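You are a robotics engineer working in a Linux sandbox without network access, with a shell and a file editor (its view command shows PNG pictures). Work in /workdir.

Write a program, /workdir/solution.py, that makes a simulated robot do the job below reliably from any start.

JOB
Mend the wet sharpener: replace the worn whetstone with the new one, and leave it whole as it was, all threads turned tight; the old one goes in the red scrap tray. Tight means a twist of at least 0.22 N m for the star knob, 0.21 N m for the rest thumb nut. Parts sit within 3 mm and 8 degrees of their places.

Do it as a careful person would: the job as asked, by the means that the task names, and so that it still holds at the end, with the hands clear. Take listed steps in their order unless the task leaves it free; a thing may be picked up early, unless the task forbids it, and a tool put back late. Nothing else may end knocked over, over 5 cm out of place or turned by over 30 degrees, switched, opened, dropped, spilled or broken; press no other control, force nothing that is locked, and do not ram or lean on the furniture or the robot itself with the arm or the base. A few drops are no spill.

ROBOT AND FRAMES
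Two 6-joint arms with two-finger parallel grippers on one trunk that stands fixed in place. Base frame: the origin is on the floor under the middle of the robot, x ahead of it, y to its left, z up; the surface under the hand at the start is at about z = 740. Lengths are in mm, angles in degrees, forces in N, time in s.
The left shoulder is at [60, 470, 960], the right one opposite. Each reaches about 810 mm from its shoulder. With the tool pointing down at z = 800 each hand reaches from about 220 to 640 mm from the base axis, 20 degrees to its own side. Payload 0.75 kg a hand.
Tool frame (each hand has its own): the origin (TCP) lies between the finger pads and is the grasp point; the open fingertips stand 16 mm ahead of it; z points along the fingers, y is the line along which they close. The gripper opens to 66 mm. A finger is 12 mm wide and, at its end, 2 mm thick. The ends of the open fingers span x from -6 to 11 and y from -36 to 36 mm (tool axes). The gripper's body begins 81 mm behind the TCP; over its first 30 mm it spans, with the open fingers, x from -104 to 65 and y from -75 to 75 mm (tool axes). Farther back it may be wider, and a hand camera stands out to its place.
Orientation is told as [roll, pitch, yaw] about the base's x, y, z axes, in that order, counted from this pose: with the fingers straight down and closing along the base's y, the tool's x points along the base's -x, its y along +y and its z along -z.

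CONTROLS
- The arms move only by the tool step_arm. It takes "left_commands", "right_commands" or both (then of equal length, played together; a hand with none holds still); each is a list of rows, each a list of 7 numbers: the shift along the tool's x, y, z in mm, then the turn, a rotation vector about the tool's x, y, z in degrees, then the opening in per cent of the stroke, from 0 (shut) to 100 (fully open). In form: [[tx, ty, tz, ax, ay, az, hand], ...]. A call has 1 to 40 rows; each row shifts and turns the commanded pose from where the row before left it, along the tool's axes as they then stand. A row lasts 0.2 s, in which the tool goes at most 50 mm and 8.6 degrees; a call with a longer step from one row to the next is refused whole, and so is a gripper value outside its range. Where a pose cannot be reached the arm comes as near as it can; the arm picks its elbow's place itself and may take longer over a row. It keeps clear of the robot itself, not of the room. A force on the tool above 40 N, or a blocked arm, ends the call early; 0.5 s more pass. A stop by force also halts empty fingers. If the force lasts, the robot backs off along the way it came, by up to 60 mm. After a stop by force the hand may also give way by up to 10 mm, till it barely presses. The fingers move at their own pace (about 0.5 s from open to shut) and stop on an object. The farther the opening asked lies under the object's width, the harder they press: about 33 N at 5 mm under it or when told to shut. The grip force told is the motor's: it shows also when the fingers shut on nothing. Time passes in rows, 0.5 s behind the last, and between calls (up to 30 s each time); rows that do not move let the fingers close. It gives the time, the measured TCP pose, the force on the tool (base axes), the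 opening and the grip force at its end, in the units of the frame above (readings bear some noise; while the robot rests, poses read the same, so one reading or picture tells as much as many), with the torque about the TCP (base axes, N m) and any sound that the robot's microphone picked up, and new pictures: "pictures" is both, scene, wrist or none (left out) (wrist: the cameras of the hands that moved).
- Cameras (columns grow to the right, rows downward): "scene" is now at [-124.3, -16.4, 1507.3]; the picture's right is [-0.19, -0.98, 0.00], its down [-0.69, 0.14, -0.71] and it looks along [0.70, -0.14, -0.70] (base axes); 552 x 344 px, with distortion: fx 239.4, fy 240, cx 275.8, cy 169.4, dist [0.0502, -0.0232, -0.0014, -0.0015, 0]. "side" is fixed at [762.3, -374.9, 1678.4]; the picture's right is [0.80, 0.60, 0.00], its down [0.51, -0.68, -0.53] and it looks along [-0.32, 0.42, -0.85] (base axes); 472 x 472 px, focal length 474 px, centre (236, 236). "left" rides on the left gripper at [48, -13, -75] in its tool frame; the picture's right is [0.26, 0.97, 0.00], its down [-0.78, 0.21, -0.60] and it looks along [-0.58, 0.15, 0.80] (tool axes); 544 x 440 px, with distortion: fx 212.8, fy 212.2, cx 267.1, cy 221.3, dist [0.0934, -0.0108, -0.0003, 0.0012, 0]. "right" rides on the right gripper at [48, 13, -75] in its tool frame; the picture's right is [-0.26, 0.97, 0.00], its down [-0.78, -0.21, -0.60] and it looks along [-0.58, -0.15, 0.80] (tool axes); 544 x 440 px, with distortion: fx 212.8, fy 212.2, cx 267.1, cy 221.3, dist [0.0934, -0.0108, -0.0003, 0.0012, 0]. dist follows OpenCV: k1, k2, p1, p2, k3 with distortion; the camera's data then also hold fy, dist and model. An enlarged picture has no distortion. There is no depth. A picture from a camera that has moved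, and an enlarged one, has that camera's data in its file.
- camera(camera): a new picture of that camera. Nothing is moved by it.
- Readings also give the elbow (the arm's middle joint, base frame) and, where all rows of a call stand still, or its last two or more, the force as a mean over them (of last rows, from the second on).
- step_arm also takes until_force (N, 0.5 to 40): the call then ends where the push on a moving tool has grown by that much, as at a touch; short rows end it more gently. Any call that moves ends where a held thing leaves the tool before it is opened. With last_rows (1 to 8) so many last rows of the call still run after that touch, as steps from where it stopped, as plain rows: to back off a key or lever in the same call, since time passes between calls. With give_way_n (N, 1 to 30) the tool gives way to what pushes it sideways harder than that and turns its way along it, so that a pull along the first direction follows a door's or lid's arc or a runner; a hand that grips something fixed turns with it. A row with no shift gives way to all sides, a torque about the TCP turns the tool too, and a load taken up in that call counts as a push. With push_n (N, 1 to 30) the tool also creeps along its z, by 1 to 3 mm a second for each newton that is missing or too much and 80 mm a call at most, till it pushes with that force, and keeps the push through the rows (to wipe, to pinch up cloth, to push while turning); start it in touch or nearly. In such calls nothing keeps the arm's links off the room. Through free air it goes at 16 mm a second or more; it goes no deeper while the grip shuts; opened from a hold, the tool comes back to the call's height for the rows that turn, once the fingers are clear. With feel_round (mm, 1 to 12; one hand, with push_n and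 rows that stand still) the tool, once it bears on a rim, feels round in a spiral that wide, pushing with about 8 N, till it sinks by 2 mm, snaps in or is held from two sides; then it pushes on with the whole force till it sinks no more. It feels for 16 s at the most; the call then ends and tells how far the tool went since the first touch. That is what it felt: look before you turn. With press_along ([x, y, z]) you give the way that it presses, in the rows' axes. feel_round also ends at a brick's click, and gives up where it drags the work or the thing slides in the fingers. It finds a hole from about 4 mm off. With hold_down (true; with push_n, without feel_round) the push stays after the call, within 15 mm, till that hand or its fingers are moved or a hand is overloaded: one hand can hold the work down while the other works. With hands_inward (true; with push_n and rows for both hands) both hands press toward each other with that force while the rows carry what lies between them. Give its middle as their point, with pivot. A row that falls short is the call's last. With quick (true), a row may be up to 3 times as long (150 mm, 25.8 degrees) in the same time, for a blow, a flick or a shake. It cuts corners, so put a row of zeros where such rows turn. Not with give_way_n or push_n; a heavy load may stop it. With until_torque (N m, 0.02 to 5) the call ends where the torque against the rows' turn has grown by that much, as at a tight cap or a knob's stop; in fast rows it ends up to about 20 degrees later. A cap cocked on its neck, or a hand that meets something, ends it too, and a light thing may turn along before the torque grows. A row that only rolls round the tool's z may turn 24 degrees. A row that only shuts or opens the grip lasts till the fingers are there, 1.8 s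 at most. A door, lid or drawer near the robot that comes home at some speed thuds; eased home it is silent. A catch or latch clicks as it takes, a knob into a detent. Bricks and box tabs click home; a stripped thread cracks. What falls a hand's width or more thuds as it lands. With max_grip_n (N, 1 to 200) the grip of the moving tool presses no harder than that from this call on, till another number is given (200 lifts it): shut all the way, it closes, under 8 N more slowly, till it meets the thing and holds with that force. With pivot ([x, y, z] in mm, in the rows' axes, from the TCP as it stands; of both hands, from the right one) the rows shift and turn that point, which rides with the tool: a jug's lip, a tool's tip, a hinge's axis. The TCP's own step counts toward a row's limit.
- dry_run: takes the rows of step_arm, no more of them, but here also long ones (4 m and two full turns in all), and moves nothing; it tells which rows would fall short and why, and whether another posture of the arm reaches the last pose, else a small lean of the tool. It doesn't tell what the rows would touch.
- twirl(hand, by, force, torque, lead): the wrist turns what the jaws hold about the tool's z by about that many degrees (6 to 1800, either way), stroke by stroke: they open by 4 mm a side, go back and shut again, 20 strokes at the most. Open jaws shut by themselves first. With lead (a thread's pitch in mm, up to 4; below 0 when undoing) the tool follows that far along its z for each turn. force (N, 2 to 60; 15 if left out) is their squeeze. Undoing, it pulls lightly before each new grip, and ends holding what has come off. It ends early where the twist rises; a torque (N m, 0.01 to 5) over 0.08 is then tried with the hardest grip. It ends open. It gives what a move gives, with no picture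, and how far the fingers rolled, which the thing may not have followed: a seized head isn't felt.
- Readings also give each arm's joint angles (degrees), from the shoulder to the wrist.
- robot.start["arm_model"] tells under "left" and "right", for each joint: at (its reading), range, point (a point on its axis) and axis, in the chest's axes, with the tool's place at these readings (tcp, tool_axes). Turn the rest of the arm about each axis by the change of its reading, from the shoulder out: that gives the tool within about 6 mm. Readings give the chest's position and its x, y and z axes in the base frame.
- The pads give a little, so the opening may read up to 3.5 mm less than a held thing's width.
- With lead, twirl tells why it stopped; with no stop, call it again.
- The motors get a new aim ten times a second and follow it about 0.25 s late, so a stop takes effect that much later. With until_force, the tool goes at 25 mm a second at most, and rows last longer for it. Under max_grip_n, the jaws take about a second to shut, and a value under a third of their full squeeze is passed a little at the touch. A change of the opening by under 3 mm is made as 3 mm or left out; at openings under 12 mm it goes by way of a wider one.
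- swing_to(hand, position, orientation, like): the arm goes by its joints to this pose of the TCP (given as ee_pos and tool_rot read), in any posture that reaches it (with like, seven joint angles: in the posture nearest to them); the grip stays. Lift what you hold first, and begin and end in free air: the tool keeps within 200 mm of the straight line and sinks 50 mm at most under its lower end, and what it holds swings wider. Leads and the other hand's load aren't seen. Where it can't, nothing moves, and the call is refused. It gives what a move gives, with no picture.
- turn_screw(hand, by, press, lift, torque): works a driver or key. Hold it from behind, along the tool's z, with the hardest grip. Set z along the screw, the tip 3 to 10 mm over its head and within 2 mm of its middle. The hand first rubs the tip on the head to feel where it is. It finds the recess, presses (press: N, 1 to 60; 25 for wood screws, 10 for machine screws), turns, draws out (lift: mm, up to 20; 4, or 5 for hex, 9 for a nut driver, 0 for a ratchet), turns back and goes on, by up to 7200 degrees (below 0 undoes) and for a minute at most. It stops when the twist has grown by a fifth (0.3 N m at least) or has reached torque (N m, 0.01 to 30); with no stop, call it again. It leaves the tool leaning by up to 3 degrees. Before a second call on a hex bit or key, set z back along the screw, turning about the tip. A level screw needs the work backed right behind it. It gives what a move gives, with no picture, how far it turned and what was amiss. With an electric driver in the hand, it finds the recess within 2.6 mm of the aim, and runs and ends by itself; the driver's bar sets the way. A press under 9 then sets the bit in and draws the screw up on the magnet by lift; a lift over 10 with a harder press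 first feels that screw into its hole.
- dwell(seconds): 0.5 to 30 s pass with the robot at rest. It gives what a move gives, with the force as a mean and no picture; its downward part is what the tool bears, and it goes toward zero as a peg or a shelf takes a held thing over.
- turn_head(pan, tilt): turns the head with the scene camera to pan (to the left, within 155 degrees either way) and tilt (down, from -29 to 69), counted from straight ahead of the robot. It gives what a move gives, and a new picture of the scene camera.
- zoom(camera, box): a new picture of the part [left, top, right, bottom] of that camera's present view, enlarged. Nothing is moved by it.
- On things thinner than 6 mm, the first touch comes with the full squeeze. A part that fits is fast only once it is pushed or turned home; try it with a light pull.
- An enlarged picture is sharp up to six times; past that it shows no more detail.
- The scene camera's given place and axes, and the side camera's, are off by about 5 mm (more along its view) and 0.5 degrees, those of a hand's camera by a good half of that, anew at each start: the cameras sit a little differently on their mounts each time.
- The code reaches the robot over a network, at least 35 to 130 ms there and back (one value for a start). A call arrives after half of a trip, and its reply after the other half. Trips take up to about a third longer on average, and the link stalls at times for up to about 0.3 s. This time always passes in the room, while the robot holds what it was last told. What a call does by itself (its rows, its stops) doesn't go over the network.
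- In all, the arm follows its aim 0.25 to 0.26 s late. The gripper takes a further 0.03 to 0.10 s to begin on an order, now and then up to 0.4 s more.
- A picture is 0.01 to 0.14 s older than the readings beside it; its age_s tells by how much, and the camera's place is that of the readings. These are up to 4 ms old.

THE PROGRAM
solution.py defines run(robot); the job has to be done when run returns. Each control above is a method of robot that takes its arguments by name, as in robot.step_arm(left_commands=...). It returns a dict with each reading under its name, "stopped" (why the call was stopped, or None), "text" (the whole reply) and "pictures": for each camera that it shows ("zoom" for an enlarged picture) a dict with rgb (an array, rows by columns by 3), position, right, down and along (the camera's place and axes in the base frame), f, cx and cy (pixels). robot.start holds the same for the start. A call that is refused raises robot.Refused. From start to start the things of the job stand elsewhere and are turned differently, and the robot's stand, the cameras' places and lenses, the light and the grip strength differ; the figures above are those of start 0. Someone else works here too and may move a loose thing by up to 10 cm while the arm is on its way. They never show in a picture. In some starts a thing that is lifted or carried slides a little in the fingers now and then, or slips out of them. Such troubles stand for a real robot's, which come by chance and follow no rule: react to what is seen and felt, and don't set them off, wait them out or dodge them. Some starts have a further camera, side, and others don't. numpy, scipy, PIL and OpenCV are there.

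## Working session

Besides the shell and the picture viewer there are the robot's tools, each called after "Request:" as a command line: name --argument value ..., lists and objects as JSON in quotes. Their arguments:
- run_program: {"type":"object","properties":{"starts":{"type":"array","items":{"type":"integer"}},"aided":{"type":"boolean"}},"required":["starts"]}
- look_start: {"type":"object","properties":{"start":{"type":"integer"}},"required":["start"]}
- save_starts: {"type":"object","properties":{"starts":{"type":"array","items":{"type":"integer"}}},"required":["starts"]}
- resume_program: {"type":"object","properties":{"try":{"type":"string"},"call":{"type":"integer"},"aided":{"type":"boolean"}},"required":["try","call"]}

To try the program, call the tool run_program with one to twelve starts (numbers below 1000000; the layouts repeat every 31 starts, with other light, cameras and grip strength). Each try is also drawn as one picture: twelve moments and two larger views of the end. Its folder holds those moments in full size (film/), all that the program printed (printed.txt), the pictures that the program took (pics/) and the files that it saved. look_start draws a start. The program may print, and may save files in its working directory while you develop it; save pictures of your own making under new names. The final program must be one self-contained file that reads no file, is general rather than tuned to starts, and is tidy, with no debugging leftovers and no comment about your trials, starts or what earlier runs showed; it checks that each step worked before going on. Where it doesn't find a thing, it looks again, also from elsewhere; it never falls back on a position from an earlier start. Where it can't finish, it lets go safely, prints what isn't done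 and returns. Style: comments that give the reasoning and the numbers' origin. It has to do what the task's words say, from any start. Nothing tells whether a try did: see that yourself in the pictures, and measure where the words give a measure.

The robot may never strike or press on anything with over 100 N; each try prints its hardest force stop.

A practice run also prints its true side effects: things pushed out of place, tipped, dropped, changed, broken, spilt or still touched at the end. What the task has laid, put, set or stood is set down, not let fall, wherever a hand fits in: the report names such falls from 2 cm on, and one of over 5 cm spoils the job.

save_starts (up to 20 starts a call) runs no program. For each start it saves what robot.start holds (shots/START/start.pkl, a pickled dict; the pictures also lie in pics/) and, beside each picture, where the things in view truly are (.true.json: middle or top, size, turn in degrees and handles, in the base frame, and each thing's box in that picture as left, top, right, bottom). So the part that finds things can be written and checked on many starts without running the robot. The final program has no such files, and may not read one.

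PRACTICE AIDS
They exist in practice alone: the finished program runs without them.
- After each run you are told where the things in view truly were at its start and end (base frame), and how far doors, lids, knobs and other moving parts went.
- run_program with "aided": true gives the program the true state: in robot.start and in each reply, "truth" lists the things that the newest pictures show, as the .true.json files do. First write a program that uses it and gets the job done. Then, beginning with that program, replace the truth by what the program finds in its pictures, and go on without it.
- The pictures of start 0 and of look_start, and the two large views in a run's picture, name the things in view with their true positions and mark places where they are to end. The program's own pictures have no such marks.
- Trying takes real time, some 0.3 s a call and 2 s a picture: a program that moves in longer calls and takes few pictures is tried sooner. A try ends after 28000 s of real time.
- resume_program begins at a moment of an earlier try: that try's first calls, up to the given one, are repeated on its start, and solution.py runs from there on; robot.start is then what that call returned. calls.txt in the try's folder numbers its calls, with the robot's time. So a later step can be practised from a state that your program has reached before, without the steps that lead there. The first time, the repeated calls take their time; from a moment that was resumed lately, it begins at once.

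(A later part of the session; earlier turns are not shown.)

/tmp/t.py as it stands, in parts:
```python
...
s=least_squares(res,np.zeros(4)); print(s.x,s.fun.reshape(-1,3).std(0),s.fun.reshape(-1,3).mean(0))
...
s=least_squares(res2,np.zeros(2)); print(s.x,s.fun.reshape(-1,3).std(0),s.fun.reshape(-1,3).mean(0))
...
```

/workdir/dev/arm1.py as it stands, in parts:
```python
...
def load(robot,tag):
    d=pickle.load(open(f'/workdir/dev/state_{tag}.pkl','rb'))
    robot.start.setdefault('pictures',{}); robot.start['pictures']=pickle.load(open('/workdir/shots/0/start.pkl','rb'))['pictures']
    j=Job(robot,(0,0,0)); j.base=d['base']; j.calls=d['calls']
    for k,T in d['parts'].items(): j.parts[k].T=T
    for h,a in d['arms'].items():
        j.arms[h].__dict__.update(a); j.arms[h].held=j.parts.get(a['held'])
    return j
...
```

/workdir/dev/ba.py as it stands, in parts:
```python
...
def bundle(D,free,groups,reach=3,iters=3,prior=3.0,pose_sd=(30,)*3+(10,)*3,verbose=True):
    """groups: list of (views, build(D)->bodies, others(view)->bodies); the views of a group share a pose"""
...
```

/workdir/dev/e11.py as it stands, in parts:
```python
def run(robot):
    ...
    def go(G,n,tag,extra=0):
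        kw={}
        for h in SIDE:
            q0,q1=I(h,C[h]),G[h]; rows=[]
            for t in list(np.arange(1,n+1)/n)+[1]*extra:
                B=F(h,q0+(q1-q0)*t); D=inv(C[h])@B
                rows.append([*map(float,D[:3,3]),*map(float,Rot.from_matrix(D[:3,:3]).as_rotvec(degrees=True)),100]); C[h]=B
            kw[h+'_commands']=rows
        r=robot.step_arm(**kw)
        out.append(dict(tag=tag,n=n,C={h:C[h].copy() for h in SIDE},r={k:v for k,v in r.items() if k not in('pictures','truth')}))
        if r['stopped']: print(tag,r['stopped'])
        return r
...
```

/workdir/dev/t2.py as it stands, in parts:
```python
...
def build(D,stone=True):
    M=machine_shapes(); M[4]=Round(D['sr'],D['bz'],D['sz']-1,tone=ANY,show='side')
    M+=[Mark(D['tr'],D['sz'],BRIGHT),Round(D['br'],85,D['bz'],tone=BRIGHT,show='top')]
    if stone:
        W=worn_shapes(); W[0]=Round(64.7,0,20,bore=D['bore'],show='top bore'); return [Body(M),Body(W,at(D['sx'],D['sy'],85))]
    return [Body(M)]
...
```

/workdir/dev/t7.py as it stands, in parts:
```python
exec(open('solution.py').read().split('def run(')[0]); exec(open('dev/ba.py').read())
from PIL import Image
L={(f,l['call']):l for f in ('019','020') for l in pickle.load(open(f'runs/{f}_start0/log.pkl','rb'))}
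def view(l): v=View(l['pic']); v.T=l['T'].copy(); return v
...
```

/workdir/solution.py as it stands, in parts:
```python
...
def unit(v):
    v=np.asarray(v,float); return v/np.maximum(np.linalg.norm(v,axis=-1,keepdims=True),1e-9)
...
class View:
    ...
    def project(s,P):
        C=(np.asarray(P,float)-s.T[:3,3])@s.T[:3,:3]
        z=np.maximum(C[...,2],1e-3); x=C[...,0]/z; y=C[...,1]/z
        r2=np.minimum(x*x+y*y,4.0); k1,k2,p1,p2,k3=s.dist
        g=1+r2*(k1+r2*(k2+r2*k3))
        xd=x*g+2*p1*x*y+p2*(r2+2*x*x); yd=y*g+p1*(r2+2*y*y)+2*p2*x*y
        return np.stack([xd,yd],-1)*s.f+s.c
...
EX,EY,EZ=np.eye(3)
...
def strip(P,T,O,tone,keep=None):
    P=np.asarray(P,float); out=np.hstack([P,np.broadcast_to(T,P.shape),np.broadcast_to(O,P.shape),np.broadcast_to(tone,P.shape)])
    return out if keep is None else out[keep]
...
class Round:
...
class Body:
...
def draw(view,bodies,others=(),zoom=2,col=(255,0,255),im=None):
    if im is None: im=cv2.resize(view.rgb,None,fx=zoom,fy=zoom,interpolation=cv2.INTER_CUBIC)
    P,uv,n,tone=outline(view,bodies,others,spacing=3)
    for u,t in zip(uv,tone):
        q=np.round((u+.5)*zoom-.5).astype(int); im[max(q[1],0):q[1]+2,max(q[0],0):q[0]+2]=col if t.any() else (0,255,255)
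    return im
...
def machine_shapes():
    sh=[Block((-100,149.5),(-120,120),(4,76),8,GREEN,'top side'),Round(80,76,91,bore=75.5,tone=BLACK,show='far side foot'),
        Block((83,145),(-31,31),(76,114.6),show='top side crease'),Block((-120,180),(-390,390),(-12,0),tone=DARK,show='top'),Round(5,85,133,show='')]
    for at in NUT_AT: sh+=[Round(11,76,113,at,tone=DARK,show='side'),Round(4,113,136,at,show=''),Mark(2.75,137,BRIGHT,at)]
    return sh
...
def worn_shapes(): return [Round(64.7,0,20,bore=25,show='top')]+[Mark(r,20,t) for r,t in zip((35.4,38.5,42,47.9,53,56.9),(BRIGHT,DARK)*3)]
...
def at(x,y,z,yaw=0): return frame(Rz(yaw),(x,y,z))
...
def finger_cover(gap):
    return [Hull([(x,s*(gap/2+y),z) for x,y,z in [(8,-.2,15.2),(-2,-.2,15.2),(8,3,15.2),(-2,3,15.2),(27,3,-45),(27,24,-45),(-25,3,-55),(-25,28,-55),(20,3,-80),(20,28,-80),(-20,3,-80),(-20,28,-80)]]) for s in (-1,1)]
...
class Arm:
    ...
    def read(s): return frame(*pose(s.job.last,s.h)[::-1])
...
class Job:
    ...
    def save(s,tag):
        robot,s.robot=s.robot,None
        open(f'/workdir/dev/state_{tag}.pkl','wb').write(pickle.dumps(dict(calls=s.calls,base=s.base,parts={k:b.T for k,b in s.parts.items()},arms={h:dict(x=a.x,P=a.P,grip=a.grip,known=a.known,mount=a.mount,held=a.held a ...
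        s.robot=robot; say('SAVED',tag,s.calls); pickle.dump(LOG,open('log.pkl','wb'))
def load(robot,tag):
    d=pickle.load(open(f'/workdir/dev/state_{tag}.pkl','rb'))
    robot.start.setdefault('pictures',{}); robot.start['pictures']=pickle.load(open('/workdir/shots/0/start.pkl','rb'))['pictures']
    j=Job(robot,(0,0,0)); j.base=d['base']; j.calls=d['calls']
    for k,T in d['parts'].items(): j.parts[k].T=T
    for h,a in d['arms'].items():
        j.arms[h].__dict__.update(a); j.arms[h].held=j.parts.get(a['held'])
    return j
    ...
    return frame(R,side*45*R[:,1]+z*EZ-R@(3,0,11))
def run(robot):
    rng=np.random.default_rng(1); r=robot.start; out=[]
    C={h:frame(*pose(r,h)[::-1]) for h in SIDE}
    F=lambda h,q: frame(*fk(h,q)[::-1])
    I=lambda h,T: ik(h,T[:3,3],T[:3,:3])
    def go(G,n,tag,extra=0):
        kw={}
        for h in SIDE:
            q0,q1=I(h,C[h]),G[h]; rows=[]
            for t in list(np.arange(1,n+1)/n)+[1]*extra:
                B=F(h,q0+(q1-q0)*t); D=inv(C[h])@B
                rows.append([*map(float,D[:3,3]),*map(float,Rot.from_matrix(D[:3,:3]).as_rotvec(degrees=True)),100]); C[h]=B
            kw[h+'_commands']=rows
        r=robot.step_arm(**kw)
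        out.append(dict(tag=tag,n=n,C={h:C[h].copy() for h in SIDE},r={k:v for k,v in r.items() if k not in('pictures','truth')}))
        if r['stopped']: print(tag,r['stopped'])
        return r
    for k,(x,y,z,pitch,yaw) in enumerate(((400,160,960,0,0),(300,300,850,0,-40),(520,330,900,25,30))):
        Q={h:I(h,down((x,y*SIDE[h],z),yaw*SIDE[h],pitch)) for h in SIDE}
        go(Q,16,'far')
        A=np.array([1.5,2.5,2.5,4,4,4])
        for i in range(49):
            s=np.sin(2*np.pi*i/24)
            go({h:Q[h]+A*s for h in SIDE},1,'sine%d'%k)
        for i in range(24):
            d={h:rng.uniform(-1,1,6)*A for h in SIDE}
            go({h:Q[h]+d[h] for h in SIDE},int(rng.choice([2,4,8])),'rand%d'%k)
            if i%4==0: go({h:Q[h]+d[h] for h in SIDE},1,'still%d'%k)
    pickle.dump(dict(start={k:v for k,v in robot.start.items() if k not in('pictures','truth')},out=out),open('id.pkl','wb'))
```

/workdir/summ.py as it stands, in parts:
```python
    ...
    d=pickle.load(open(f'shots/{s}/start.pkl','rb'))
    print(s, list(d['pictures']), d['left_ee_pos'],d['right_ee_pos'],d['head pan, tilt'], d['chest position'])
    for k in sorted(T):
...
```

View /workdir/v/b.png

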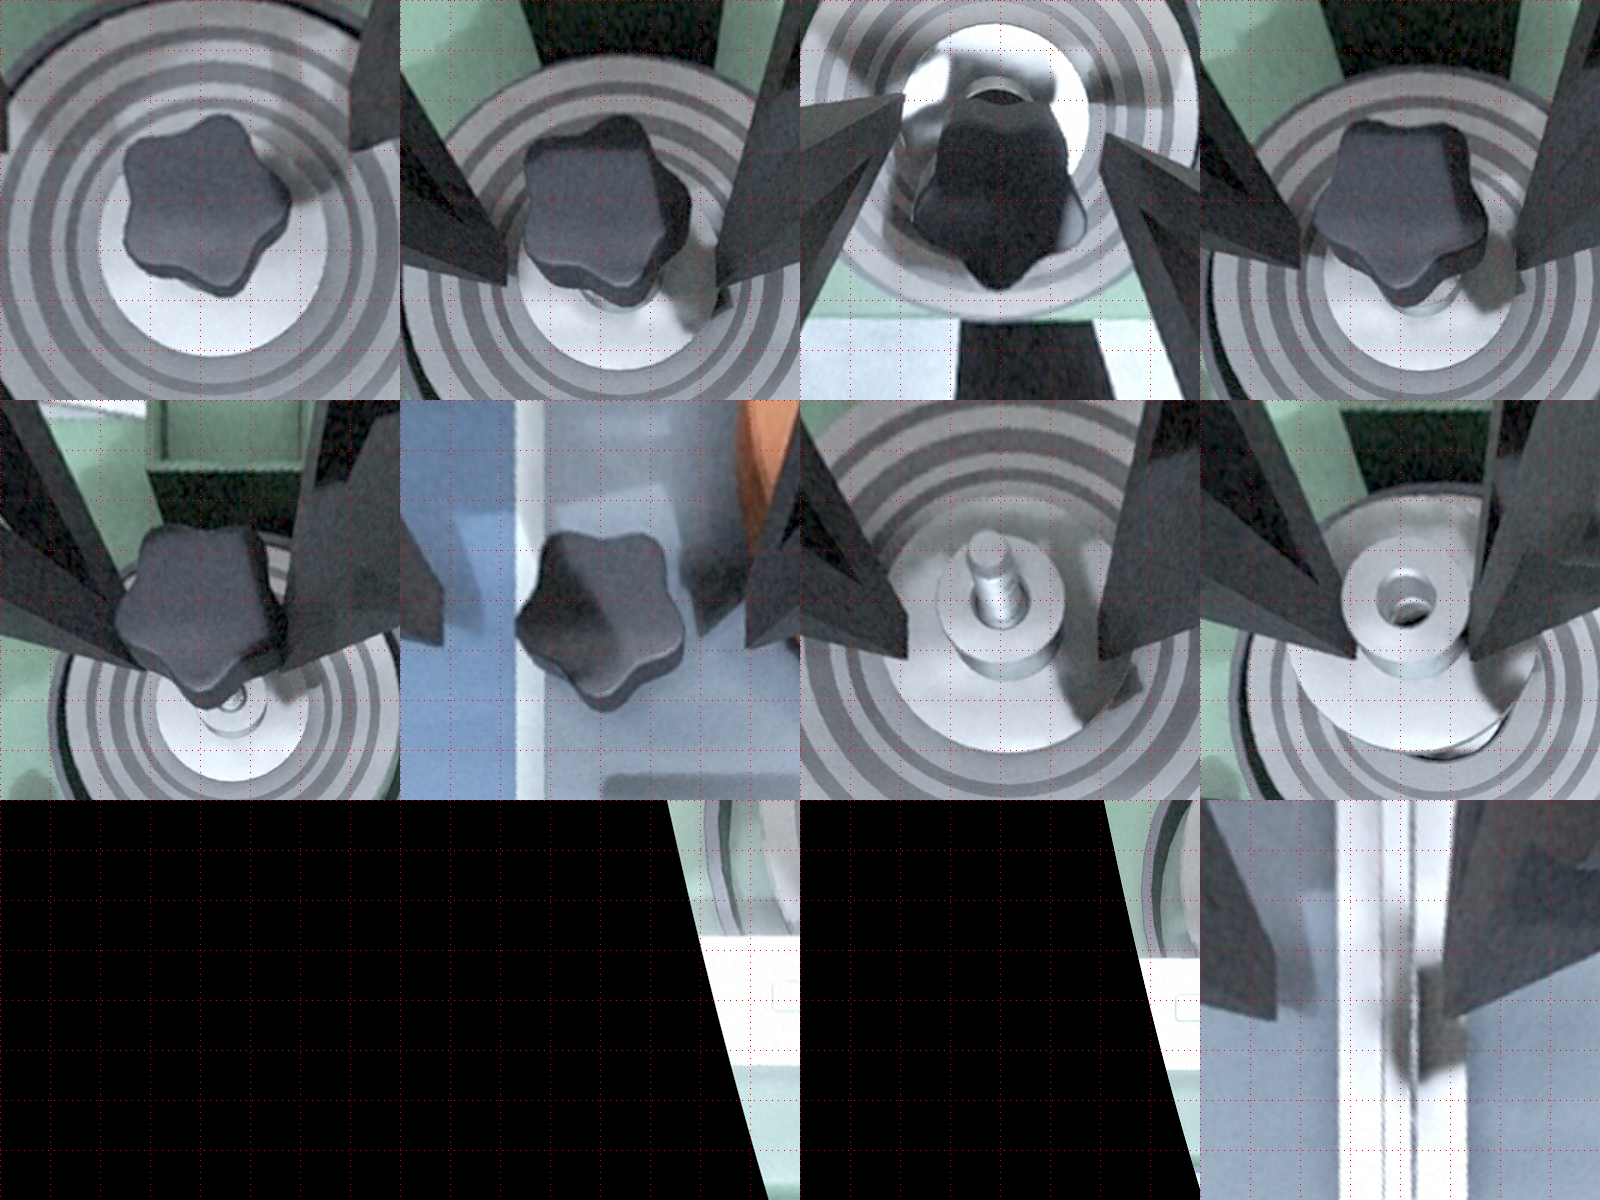

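View /workdir/v/a.png

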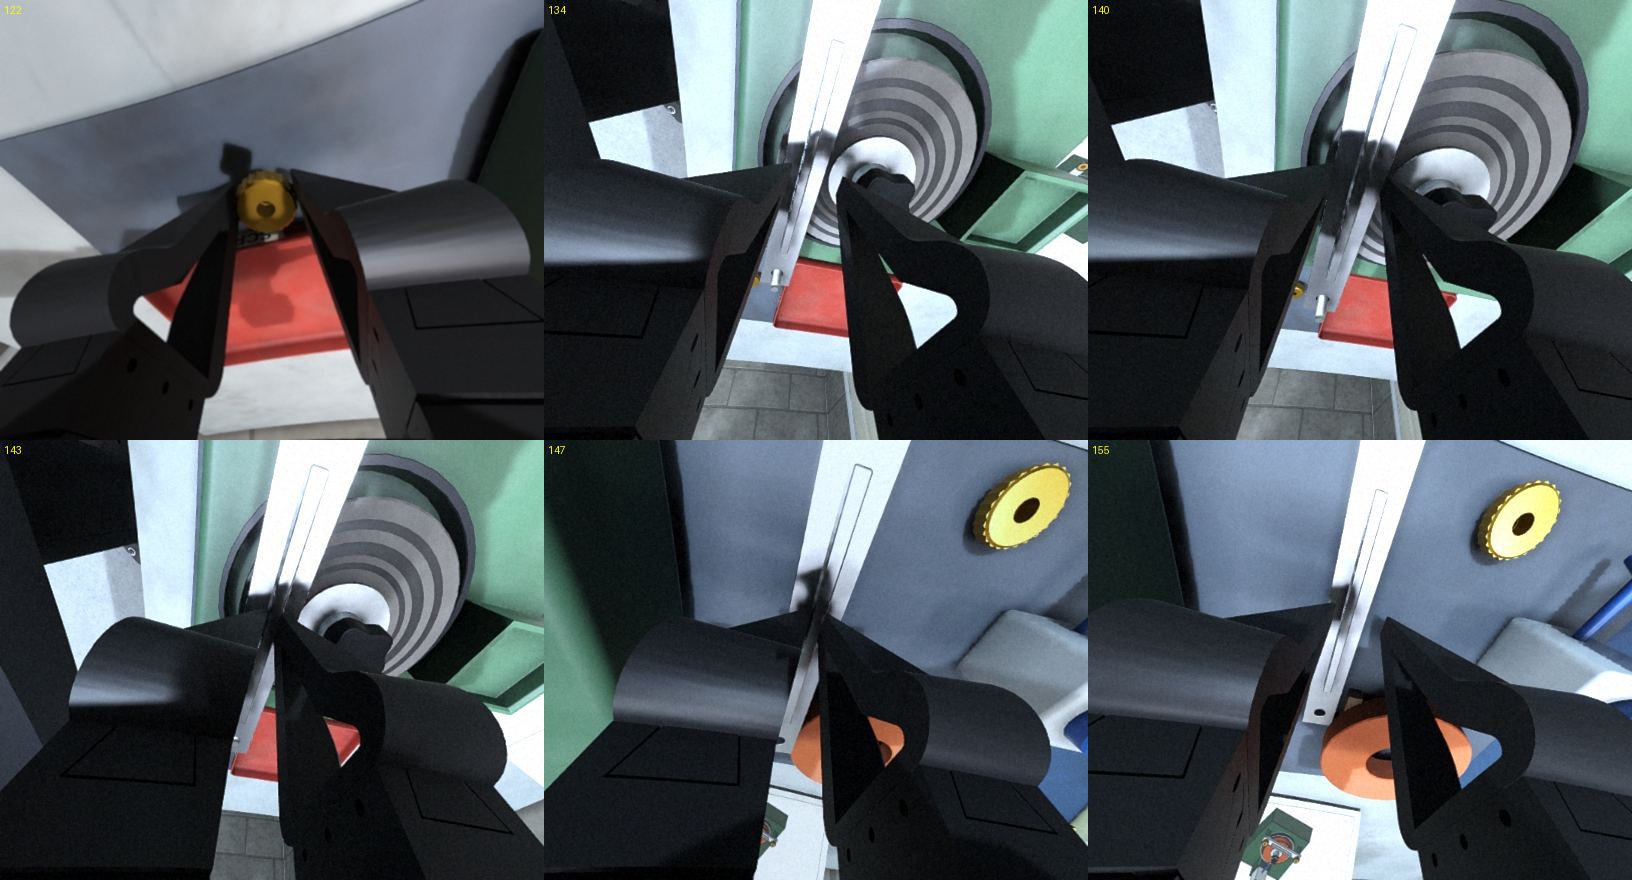

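```bash
cd /workdir; cat > dev/t8.py <<'E'
exec(open('solution.py').read().split('def run(')[0]); exec(open('dev/ba.py').read())
from PIL import Image
L={(f,l['call']):l for f in ('019','020') for l in pickle.load(open(f'runs/{f}_start0/log.pkl','rb'))}
def view(l): v=View(l['pic']); v.T=l['T'].copy(); return v
class Star(Round):
    def __init__(s,r,a,a2,z0,z1): super().__init__(r-a,z0,z1); s.m,s.a,s.a2=r,a,a2
    def edges(s,eye,step):
        n=max(20,int(2*np.pi*s.m/step)); t=(np.arange(n)+.5)*2*np.pi/n
        rim=lambda t:(s.m+s.a*np.cos(5*t)+s.a2*np.cos(10*t))[:,None]*np.stack([np.cos(t),np.sin(t),0*t],1)
        P=rim(t); T=unit(rim(t+1e-3)-P); N=np.cross(T,EZ); facing=(N*(eye-P)).sum(1)>0
        return [strip(P+s.z1*EZ,T,N,DARK,~facing),strip(P+s.z0*EZ,T,-EZ,DARK,facing)]
def flange(D): return [Round(D['fr'],0,D['ft'],tone=BRIGHT,show='far foot'),Round(D['hr'],D['ft'],D['hz'],bore=D['hb'],show='top bore')]
D=dict(r=15.8,a=1.7,a2=0,z0=11,z1=21,fr=29,ft=4,hr=12.7,hz=14,hb=6,y0=-18,y1=-18,y2=36,y3=36,y4=36,y5=36,x3=0,w3=0,x4=0,w4=1,z4=155,x5=50,w5=374,fx=0,fy=0,fx2=-1,fy2=3,fz2=146.5)
def knob(D): return [Star(D['r'],D['a'],D['a2'],D['z0'],D['z1'])]
def base(D): return [Body(machine_shapes()),Body(worn_shapes(),at(0,0,85))]
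oth=lambda l:(lambda v:[Body(finger_cover(l['gap']),l['tool'])])
def g(k,f): return ([view(L[k])],f,oth(L[k]))
F=lambda D:Body(flange(D),at(D['fx'],D['fy'],105))
G=[g(('019',158),lambda D:base(D)+[F(D),Body(knob(D),at(0,0,119,D['y0']))]),g(('019',165),lambda D:base(D)+[F(D),Body(knob(D),at(0,0,119,D['y0']))]),
 g(('020',194),lambda D:base(D)+[F(D),Body(knob(D),at(0,0,126,D['y2']))]),g(('020',197),lambda D:base(D)+[F(D),Body(knob(D),at(0,0,126,D['y2']))]),
 g(('020',201),lambda D:base(D)+[F(D),Body(knob(D),at(D['x4'],D['w4'],D['z4'],D['y4']))]),
 g(('020',215),lambda D:base(D)+[F(D)]),g(('020',218),lambda D:base(D)+[F(D)]),g(('020',221),lambda D:base(D)+[F(D)]),
 g(('020',225),lambda D:base(D)+[Body(flange(D),at(D['fx2'],D['fy2'],D['fz2']))])]
D2=bundle(D,list(D),G,reach=4,iters=5)
W=Image.new('RGB',(1500,1500))
for i,g in enumerate(G):
    v=g[0][0]; im=draw(v,g[1](D2),g[2](v),zoom=4); u=(v.project([0,0,135 if i not in(4,8) else 160])*4).astype(int); W.paste(Image.fromarray(im).crop((u[0]-250,u[1]-250,u[0]+250,u[1]+250)),(i%3*500,i//3*500))
W.save('v/a.png')
E
python3 dev/t8.py; ls runs/019_start0/pics | tr '\n' ' '
```

```text
it 0 median 0.186 inl 0.932 maxstep 2.87
it 1 median 0.185 inl 0.934 maxstep 0.28
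it 2 median 0.185 inl 0.933 maxstep 0.05
it 3 median 0.185 inl 0.933 maxstep 0.08
it 4 median 0.186 inl 0.933 maxstep 0.1
r=16.30(0.09), a=1.87(0.06), a2=0.03(0.06), z0=9.75(0.41), z1=20.85(0.22), fr=29.20(0.15), ft=1.96(0.55), hr=12.98(0.08), hz=11.97(0.43), hb=6.18(0.10), y0=-18.06(0.62), y1=-18.00(3.00), y2=33.41(0.58), y3=36.00(3.00), y4=34.35(0.74), y5=36.00(3.00), x3=0.00(3.00), w3=0.00(3.00), x4=-0.26(0.27), w4=0.99(0.17), z4=154.19(0.50), x5=50.00(3.00), w5=374.00(3.00), fx=1.08(0.18), fy=0.25(0.06), fx2=0.42(0.23), fy2=2.61(0.16), fz2=146.82(0.40)
044_left.json 044_left.png 046_left.json 046_left.png 054_left.json 054_left.png 080_left.json 080_left.png 086_left.json 086_left.png 090_left.json 090_left.png 092_left.json 092_left.png 100_left.json 100_left.png 104_right.json 104_right.png 107_right.json 107_right.png 109_right.json 109_right.png 117_right.json 117_right.png 140_right.json 140_right.png 148_right.json 148_right.png 151_right.json 151_right.png 153_right.json 153_right.png 162_right.json 162_right.png 165_side.json 165_side.png 167_left.json 167_left.png 174_left.json 174_left.png 177_left.json 177_left.png 178_side.json 178_side.png 179_zoom.json 179_zoom.png 181_left.json 181_left.png 190_left.json 190_left.png 191_side.json 191_side.png 193_left.json 193_left.png 201_left.json 201_left.png 206_side.json 206_side.png 209_side.json 209_side.png 212_side.json 212_side.png 216_side.json 216_side.png 219_side.json 219_side.png 222_side.json 222_side.png 226_side.json 226_side.png 229_side.json 229_side.png 230_left.json 230_left.png 
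```

View /workdir/v/a.png

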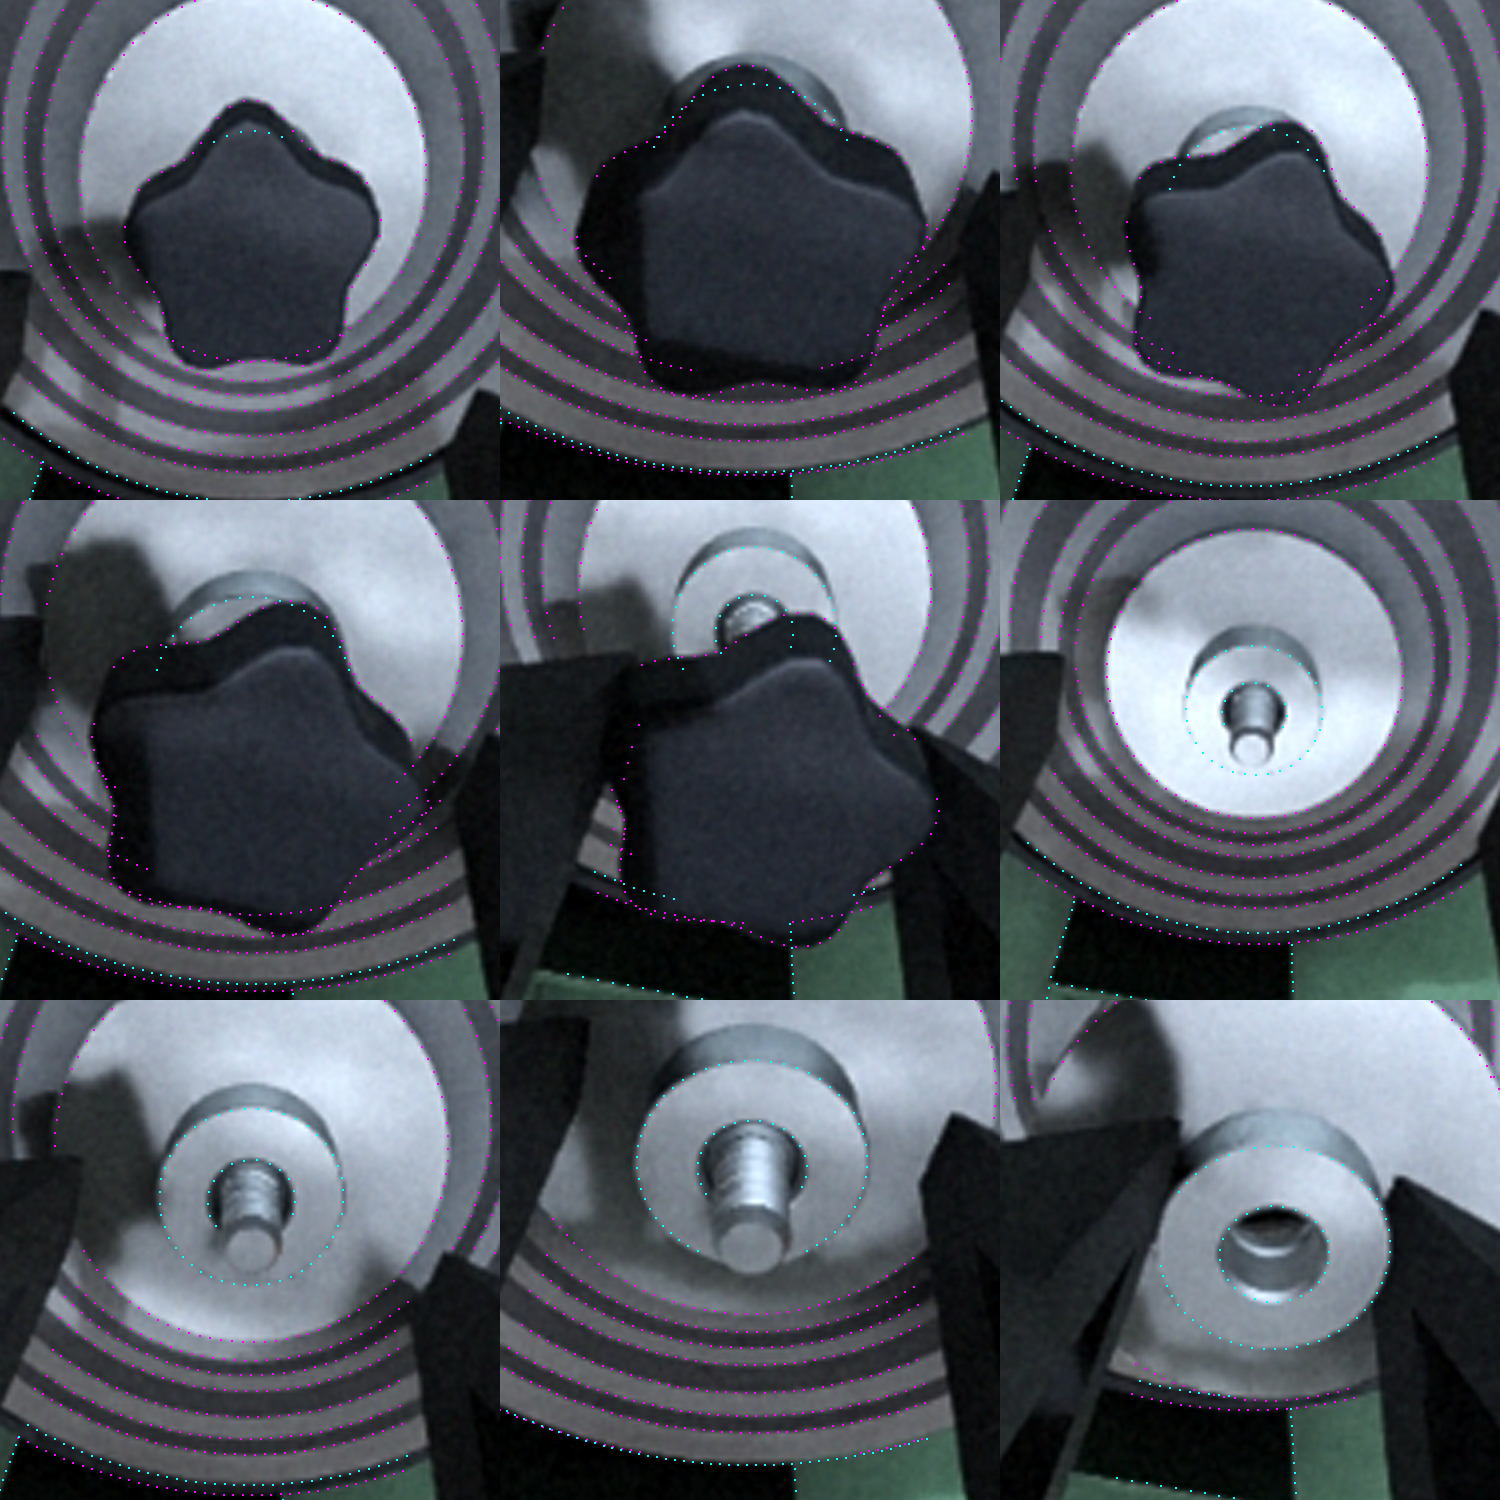

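```bash
cd /workdir; python3 - <<'E'
import pickle,numpy as np
s=pickle.load(open('shots/0/start.pkl','rb'))
print([k for k in s]); 
import pprint; pprint.pprint(s['arm_model'],width=200,compact=True)
print({k:v for k,v in s['pictures']['left'].items() if k!='rgb'}); print({k:v for k,v in s['pictures']['scene'].items() if k!='rgb'})
for k in s:
    if 'chest' in k or 'head' in k: print(repr(k),s[k])
for i in range(40):
    s=pickle.load(open(f'shots/{i}/start.pkl','rb')); print(i,s['left_ee_pos'],s['right_ee_pos'],s['chest position'],s['head pan, tilt'],round(s['pictures']['scene']['f']),s['pictures']['scene']['rgb'].shape,round(s['pictures']['left']['f']),s['pictures']['left']['rgb'].shape,s['left_finger_gap'])
E
```

```text
['stopped', 'text', 'time_s', 'left_ee_pos', 'left_tool_rot', 'left_wrist_force', 'left_ft_torque', 'left_finger_gap', 'left_grasp_force', 'left_joint angles', 'left_elbow', 'right_ee_pos', 'right_tool_rot', 'right_wrist_force', 'right_ft_torque', 'right_finger_gap', 'right_grasp_force', 'right_joint angles', 'right_elbow', 'chest position', 'chest axes', 'head pan, tilt', 'pictures', 'arm_model']
{'left': {'at': [50.44, 9.83, 0.0, 71.41, 0.04, 99.9, 50.3],
          'axis': [[0.0, 0.0, -1.0], [0.771, 0.6368, 0.0], [0.0, 0.0, 0.0], [0.771, 0.6368, 0.0], [-0.6294, 0.762, -0.1523], [0.7711, 0.6367, -0.0007], [0.0132, -0.0149, 0.9998]],
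          'point': [[60.0, 470.0, -48.1], [60.0, 470.0, 0.0], [60.0, 470.0, 0.0], [130.0, 385.3, 285.4], [255.9, 232.9, 315.9], [318.8, 156.7, 331.1], [317.4, 158.2, 226.4]],
          'range': [[-175.0, 175.0], [-104.0, 70.0], [0.0, 0.0], [2.0, 178.0], [-175.0, 175.0], [-105.0, 126.0], [-175.0, 175.0]],
          'slides': [False, False, False, False, False, False, False],
          'tcp': [316.2, 159.6, 131.4],
          'tool_axes': [[-0.9999, 0.0018, 0.0125], [0.002, 0.9999, 0.0149], [-0.0124, 0.0149, -0.9998]]},
 'right': {'at': [61.29, 21.52, 0.0, 63.9, 0.09, 95.75, 60.78],
           'axis': [[0.0, 0.0, 1.0], [-0.8771, 0.4803, 0.0], [0.0, 0.0, 0.0], [-0.8771, 0.4803, 0.0], [0.4788, 0.8743, 0.0799], [-0.8771, 0.4802, 0.0016], [-0.0112, -0.0171, -0.9998]],
           'point': [[60.0, -470.0, -48.0], [60.0, -470.0, 0.0], [60.0, -470.0, 0.0], [139.5, -324.9, 257.2], [235.2, -150.0, 273.2], [283.1, -62.6, 281.2], [281.9, -64.4, 176.5]],
           'range': [[-175.0, 175.0], [-104.0, 70.0], [0.0, 0.0], [2.0, 178.0], [-175.0, 175.0], [-105.0, 126.0], [-175.0, 175.0]],
           'slides': [False, False, False, False, False, False, False],
           'tcp': [281.0, -66.0, 81.5],
           'tool_axes': [[-0.9999, -0.0082, 0.0105], [-0.0084, 0.9998, -0.017], [-0.0104, -0.0171, -0.9998]]}}
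{'position': array([ 268.6,  146.4, 1167.4]), 'right': array([-0.254 ,  0.967 ,  0.0186]), 'down': array([0.7828, 0.1943, 0.5911]), 'along': array([ 0.5679,  0.1647, -0.8064]), 'f': 212.8, 'cx': 267.1, 'cy': 221.3, 'fy': 212.2, 'dist': array([ 0.0934, -0.0108, -0.0003,  0.0012,  0.    ]), 'model': 'radial', 'age_s': 0.032}
{'position': array([-124.3,  -16.4, 1507.3]), 'right': array([-0.1935, -0.9811,  0.    ]), 'down': array([-0.6874,  0.1356, -0.7135]), 'along': array([ 0.7   , -0.1381, -0.7006]), 'f': 239.4, 'cx': 275.8, 'cy': 169.4, 'fy': 240.0, 'dist': array([ 0.0502, -0.0232, -0.0014, -0.0015,  0.    ]), 'model': 'radial', 'age_s': 0.029}
'chest position' [0.1, -0.1, 960.1]
'chest axes' [[1.0, 0.0004, 0.0], [-0.0004, 1.0, 0.0], [0.0, 0.0, 1.0]]
'head pan, tilt' [-11.2, 44.5]
0 [316.2, 159.5, 1091.5] [281.0, -65.9, 1041.6] [0.1, -0.1, 960.1] [-11.2, 44.5] 239 (344, 552, 3) 213 (440, 544, 3) 65.9
1 [287.7, 31.8, 1068.5] [354.0, -273.0, 1074.7] [-0.1, 0.0, 960.0] [3.1, 57.2] 238 (344, 552, 3) 213 (440, 544, 3) 65.9
2 [273.3, 94.2, 1083.6] [329.4, -126.6, 1041.7] [0.1, -0.1, 960.1] [-1.8, 37.9] 266 (344, 552, 3) 213 (440, 544, 3) 66.0
3 [304.7, 181.2, 1081.9] [284.8, -41.4, 1041.4] [-0.1, 0.2, 960.0] [-3.0, 37.0] 231 (344, 552, 3) 213 (440, 544, 3) 65.9
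4 [395.3, 469.0, 1090.3] [312.8, -348.5, 1095.7] [-0.1, -0.0, 960.0] [-21.1, 43.8] 262 (344, 552, 3) 213 (440, 544, 3) 66.0
5 [288.2, 23.3, 1040.9] [314.1, -277.6, 1142.1] [0.0, 0.1, 959.9] [-3.7, 47.1] 258 (344, 552, 3) 213 (440, 544, 3) 66.1
6 [282.8, 60.0, 1041.2] [377.0, -322.7, 1043.5] [-0.0, 0.1, 960.0] [-8.4, 45.4] 215 (344, 552, 3) 213 (440, 544, 3) 66.1
7 [320.2, 151.9, 1042.6] [332.7, -117.9, 1041.8] [0.1, -0.1, 959.9] [-3.1, 47.5] 253 (344, 552, 3) 213 (440, 544, 3) 66.0
8 [283.9, 55.7, 1083.4] [413.5, -306.0, 1068.0] [0.0, 0.0, 960.0] [6.1, 54.2] 284 (344, 552, 3) 213 (440, 544, 3) 66.1
9 [284.0, 54.9, 1041.3] [290.1, -203.6, 1136.0] [0.1, 0.0, 960.1] [-8.3, 47.0] 268 (344, 552, 3) 213 (440, 544, 3) 66.1
10 [288.7, -7.6, 1039.9] [325.2, -263.9, 1116.7] [0.1, -0.1, 960.0] [3.5, 53.3] 229 (344, 552, 3) 213 (440, 544, 3) 65.9
11 [295.3, 195.7, 1101.5] [338.9, -96.3, 1041.3] [0.1, 0.0, 960.0] [1.8, 44.5] 254 (344, 552, 3) 213 (440, 544, 3) 66.0
12 [281.4, 68.4, 1097.8] [297.3, -192.0, 1114.5] [0.0, 0.1, 960.1] [-15.0, 48.1] 254 (344, 552, 3) 213 (440, 544, 3) 66.1
13 [339.7, 95.9, 1041.4] [315.5, -159.1, 1098.4] [-0.1, -0.0, 960.0] [-11.1, 47.6] 216 (344, 552, 3) 213 (440, 544, 3) 65.9
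14 [284.7, 49.3, 1040.9] [310.0, -169.9, 1082.5] [0.1, 0.2, 960.1] [-15.7, 56.0] 259 (344, 552, 3) 213 (440, 544, 3) 65.9
15 [330.1, 126.7, 1041.7] [399.6, -249.2, 1042.2] [-0.0, -0.2, 960.2] [-15.7, 52.3] 268 (344, 552, 3) 213 (440, 544, 3) 66.0
16 [320.2, 151.0, 1042.3] [326.5, -133.8, 1042.4] [-0.0, -0.2, 960.0] [0.7, 59.1] 259 (344, 552, 3) 213 (440, 544, 3) 66.0
17 [310.3, 171.0, 1096.2] [327.2, -132.8, 1042.2] [-0.1, 0.1, 960.1] [17.5, 54.5] 224 (344, 552, 3) 213 (440, 544, 3) 66.0
18 [300.8, 187.3, 1081.8] [285.9, -31.5, 1040.9] [-0.1, -0.1, 960.0] [-0.6, 50.9] 232 (344, 552, 3) 213 (440, 544, 3) 65.9
19 [286.8, 37.9, 1041.4] [312.4, -278.2, 1088.4] [-0.1, 0.1, 960.1] [0.8, 41.0] 230 (344, 552, 3) 213 (440, 544, 3) 66.0
20 [355.5, 220.4, 1042.6] [285.6, -37.9, 1040.9] [-0.0, -0.0, 959.9] [10.9, 51.5] 231 (344, 552, 3) 213 (440, 544, 3) 65.9
21 [285.9, 41.2, 1040.9] [298.6, -191.3, 1131.3] [-0.1, 0.0, 960.0] [3.7, 47.8] 249 (344, 552, 3) 213 (440, 544, 3) 66.1
22 [322.9, 145.2, 1042.5] [341.0, -88.0, 1041.5] [0.1, -0.0, 960.0] [2.5, 49.8] 255 (344, 552, 3) 213 (440, 544, 3) 66.0
23 [284.8, 51.7, 1070.5] [336.2, -248.9, 1043.8] [0.2, -0.1, 960.1] [-15.4, 36.8] 215 (344, 552, 3) 213 (440, 544, 3) 66.0
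24 [277.2, 84.0, 1101.6] [336.3, -249.6, 1097.5] [-0.1, 0.2, 960.1] [0.6, 43.5] 222 (344, 552, 3) 213 (440, 544, 3) 66.0
25 [295.9, 194.8, 1109.5] [337.0, -102.8, 1041.1] [-0.1, -0.0, 960.0] [19.1, 56.4] 275 (344, 552, 3) 213 (440, 544, 3) 66.0
26 [281.4, 67.9, 1062.0] [285.0, -210.4, 1151.3] [-0.1, 0.1, 960.1] [4.9, 54.1] 221 (344, 552, 3) 213 (440, 544, 3) 65.9
27 [287.0, 32.9, 1040.7] [366.7, -324.7, 1118.6] [-0.0, -0.1, 960.1] [-12.4, 56.5] 275 (344, 552, 3) 213 (440, 544, 3) 65.9
28 [280.9, 68.4, 1041.6] [295.3, -195.6, 1124.3] [-0.0, -0.2, 959.9] [-9.2, 52.6] 255 (344, 552, 3) 213 (440, 544, 3) 65.9
29 [325.4, 139.4, 1042.6] [272.2, -96.2, 1104.4] [0.0, 0.0, 960.0] [11.4, 43.4] 230 (344, 552, 3) 213 (440, 544, 3) 65.9
30 [285.8, 42.6, 1041.3] [269.9, -230.0, 1143.0] [0.0, 0.2, 960.2] [-4.4, 43.2] 215 (344, 552, 3) 213 (440, 544, 3) 65.9
31 [313.3, 165.4, 1110.0] [279.4, -73.2, 1100.6] [0.0, -0.1, 960.0] [17.0, 52.3] 215 (344, 552, 3) 213 (440, 544, 3) 65.9
32 [281.3, 68.8, 1041.4] [341.1, -243.0, 1098.9] [0.0, 0.0, 960.0] [-22.8, 37.1] 235 (344, 552, 3) 213 (440, 544, 3) 66.1
33 [278.8, 78.0, 1082.9] [261.0, -125.1, 1075.2] [0.1, 0.0, 959.9] [9.9, 46.8] 246 (344, 552, 3) 213 (440, 544, 3) 66.0
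34 [355.9, 220.5, 1043.2] [283.1, -53.7, 1064.2] [-0.1, -0.1, 959.9] [16.9, 48.6] 255 (344, 552, 3) 213 (440, 544, 3) 66.0
35 [287.6, 24.3, 1040.5] [302.1, -290.0, 1158.6] [0.2, -0.2, 960.1] [-18.5, 39.9] 222 (344, 552, 3) 213 (440, 544, 3) 66.1
36 [285.9, 43.2, 1041.1] [306.4, -327.9, 1142.5] [0.2, 0.1, 960.1] [-20.5, 56.2] 250 (344, 552, 3) 213 (440, 544, 3) 66.0
37 [285.0, 50.0, 1040.9] [335.8, -300.7, 1097.8] [-0.1, -0.2, 959.9] [-17.7, 39.6] 272 (344, 552, 3) 213 (440, 544, 3) 66.1
38 [266.6, 115.3, 1084.1] [330.5, -123.8, 1042.0] [0.2, -0.2, 960.1] [-4.3, 53.9] 284 (344, 552, 3) 213 (440, 544, 3) 66.0
39 [331.5, 123.1, 1041.8] [291.3, -201.6, 1134.2] [0.1, 0.1, 960.1] [-3.9, 42.4] 281 (344, 552, 3) 213 (440, 544, 3) 66.0
```

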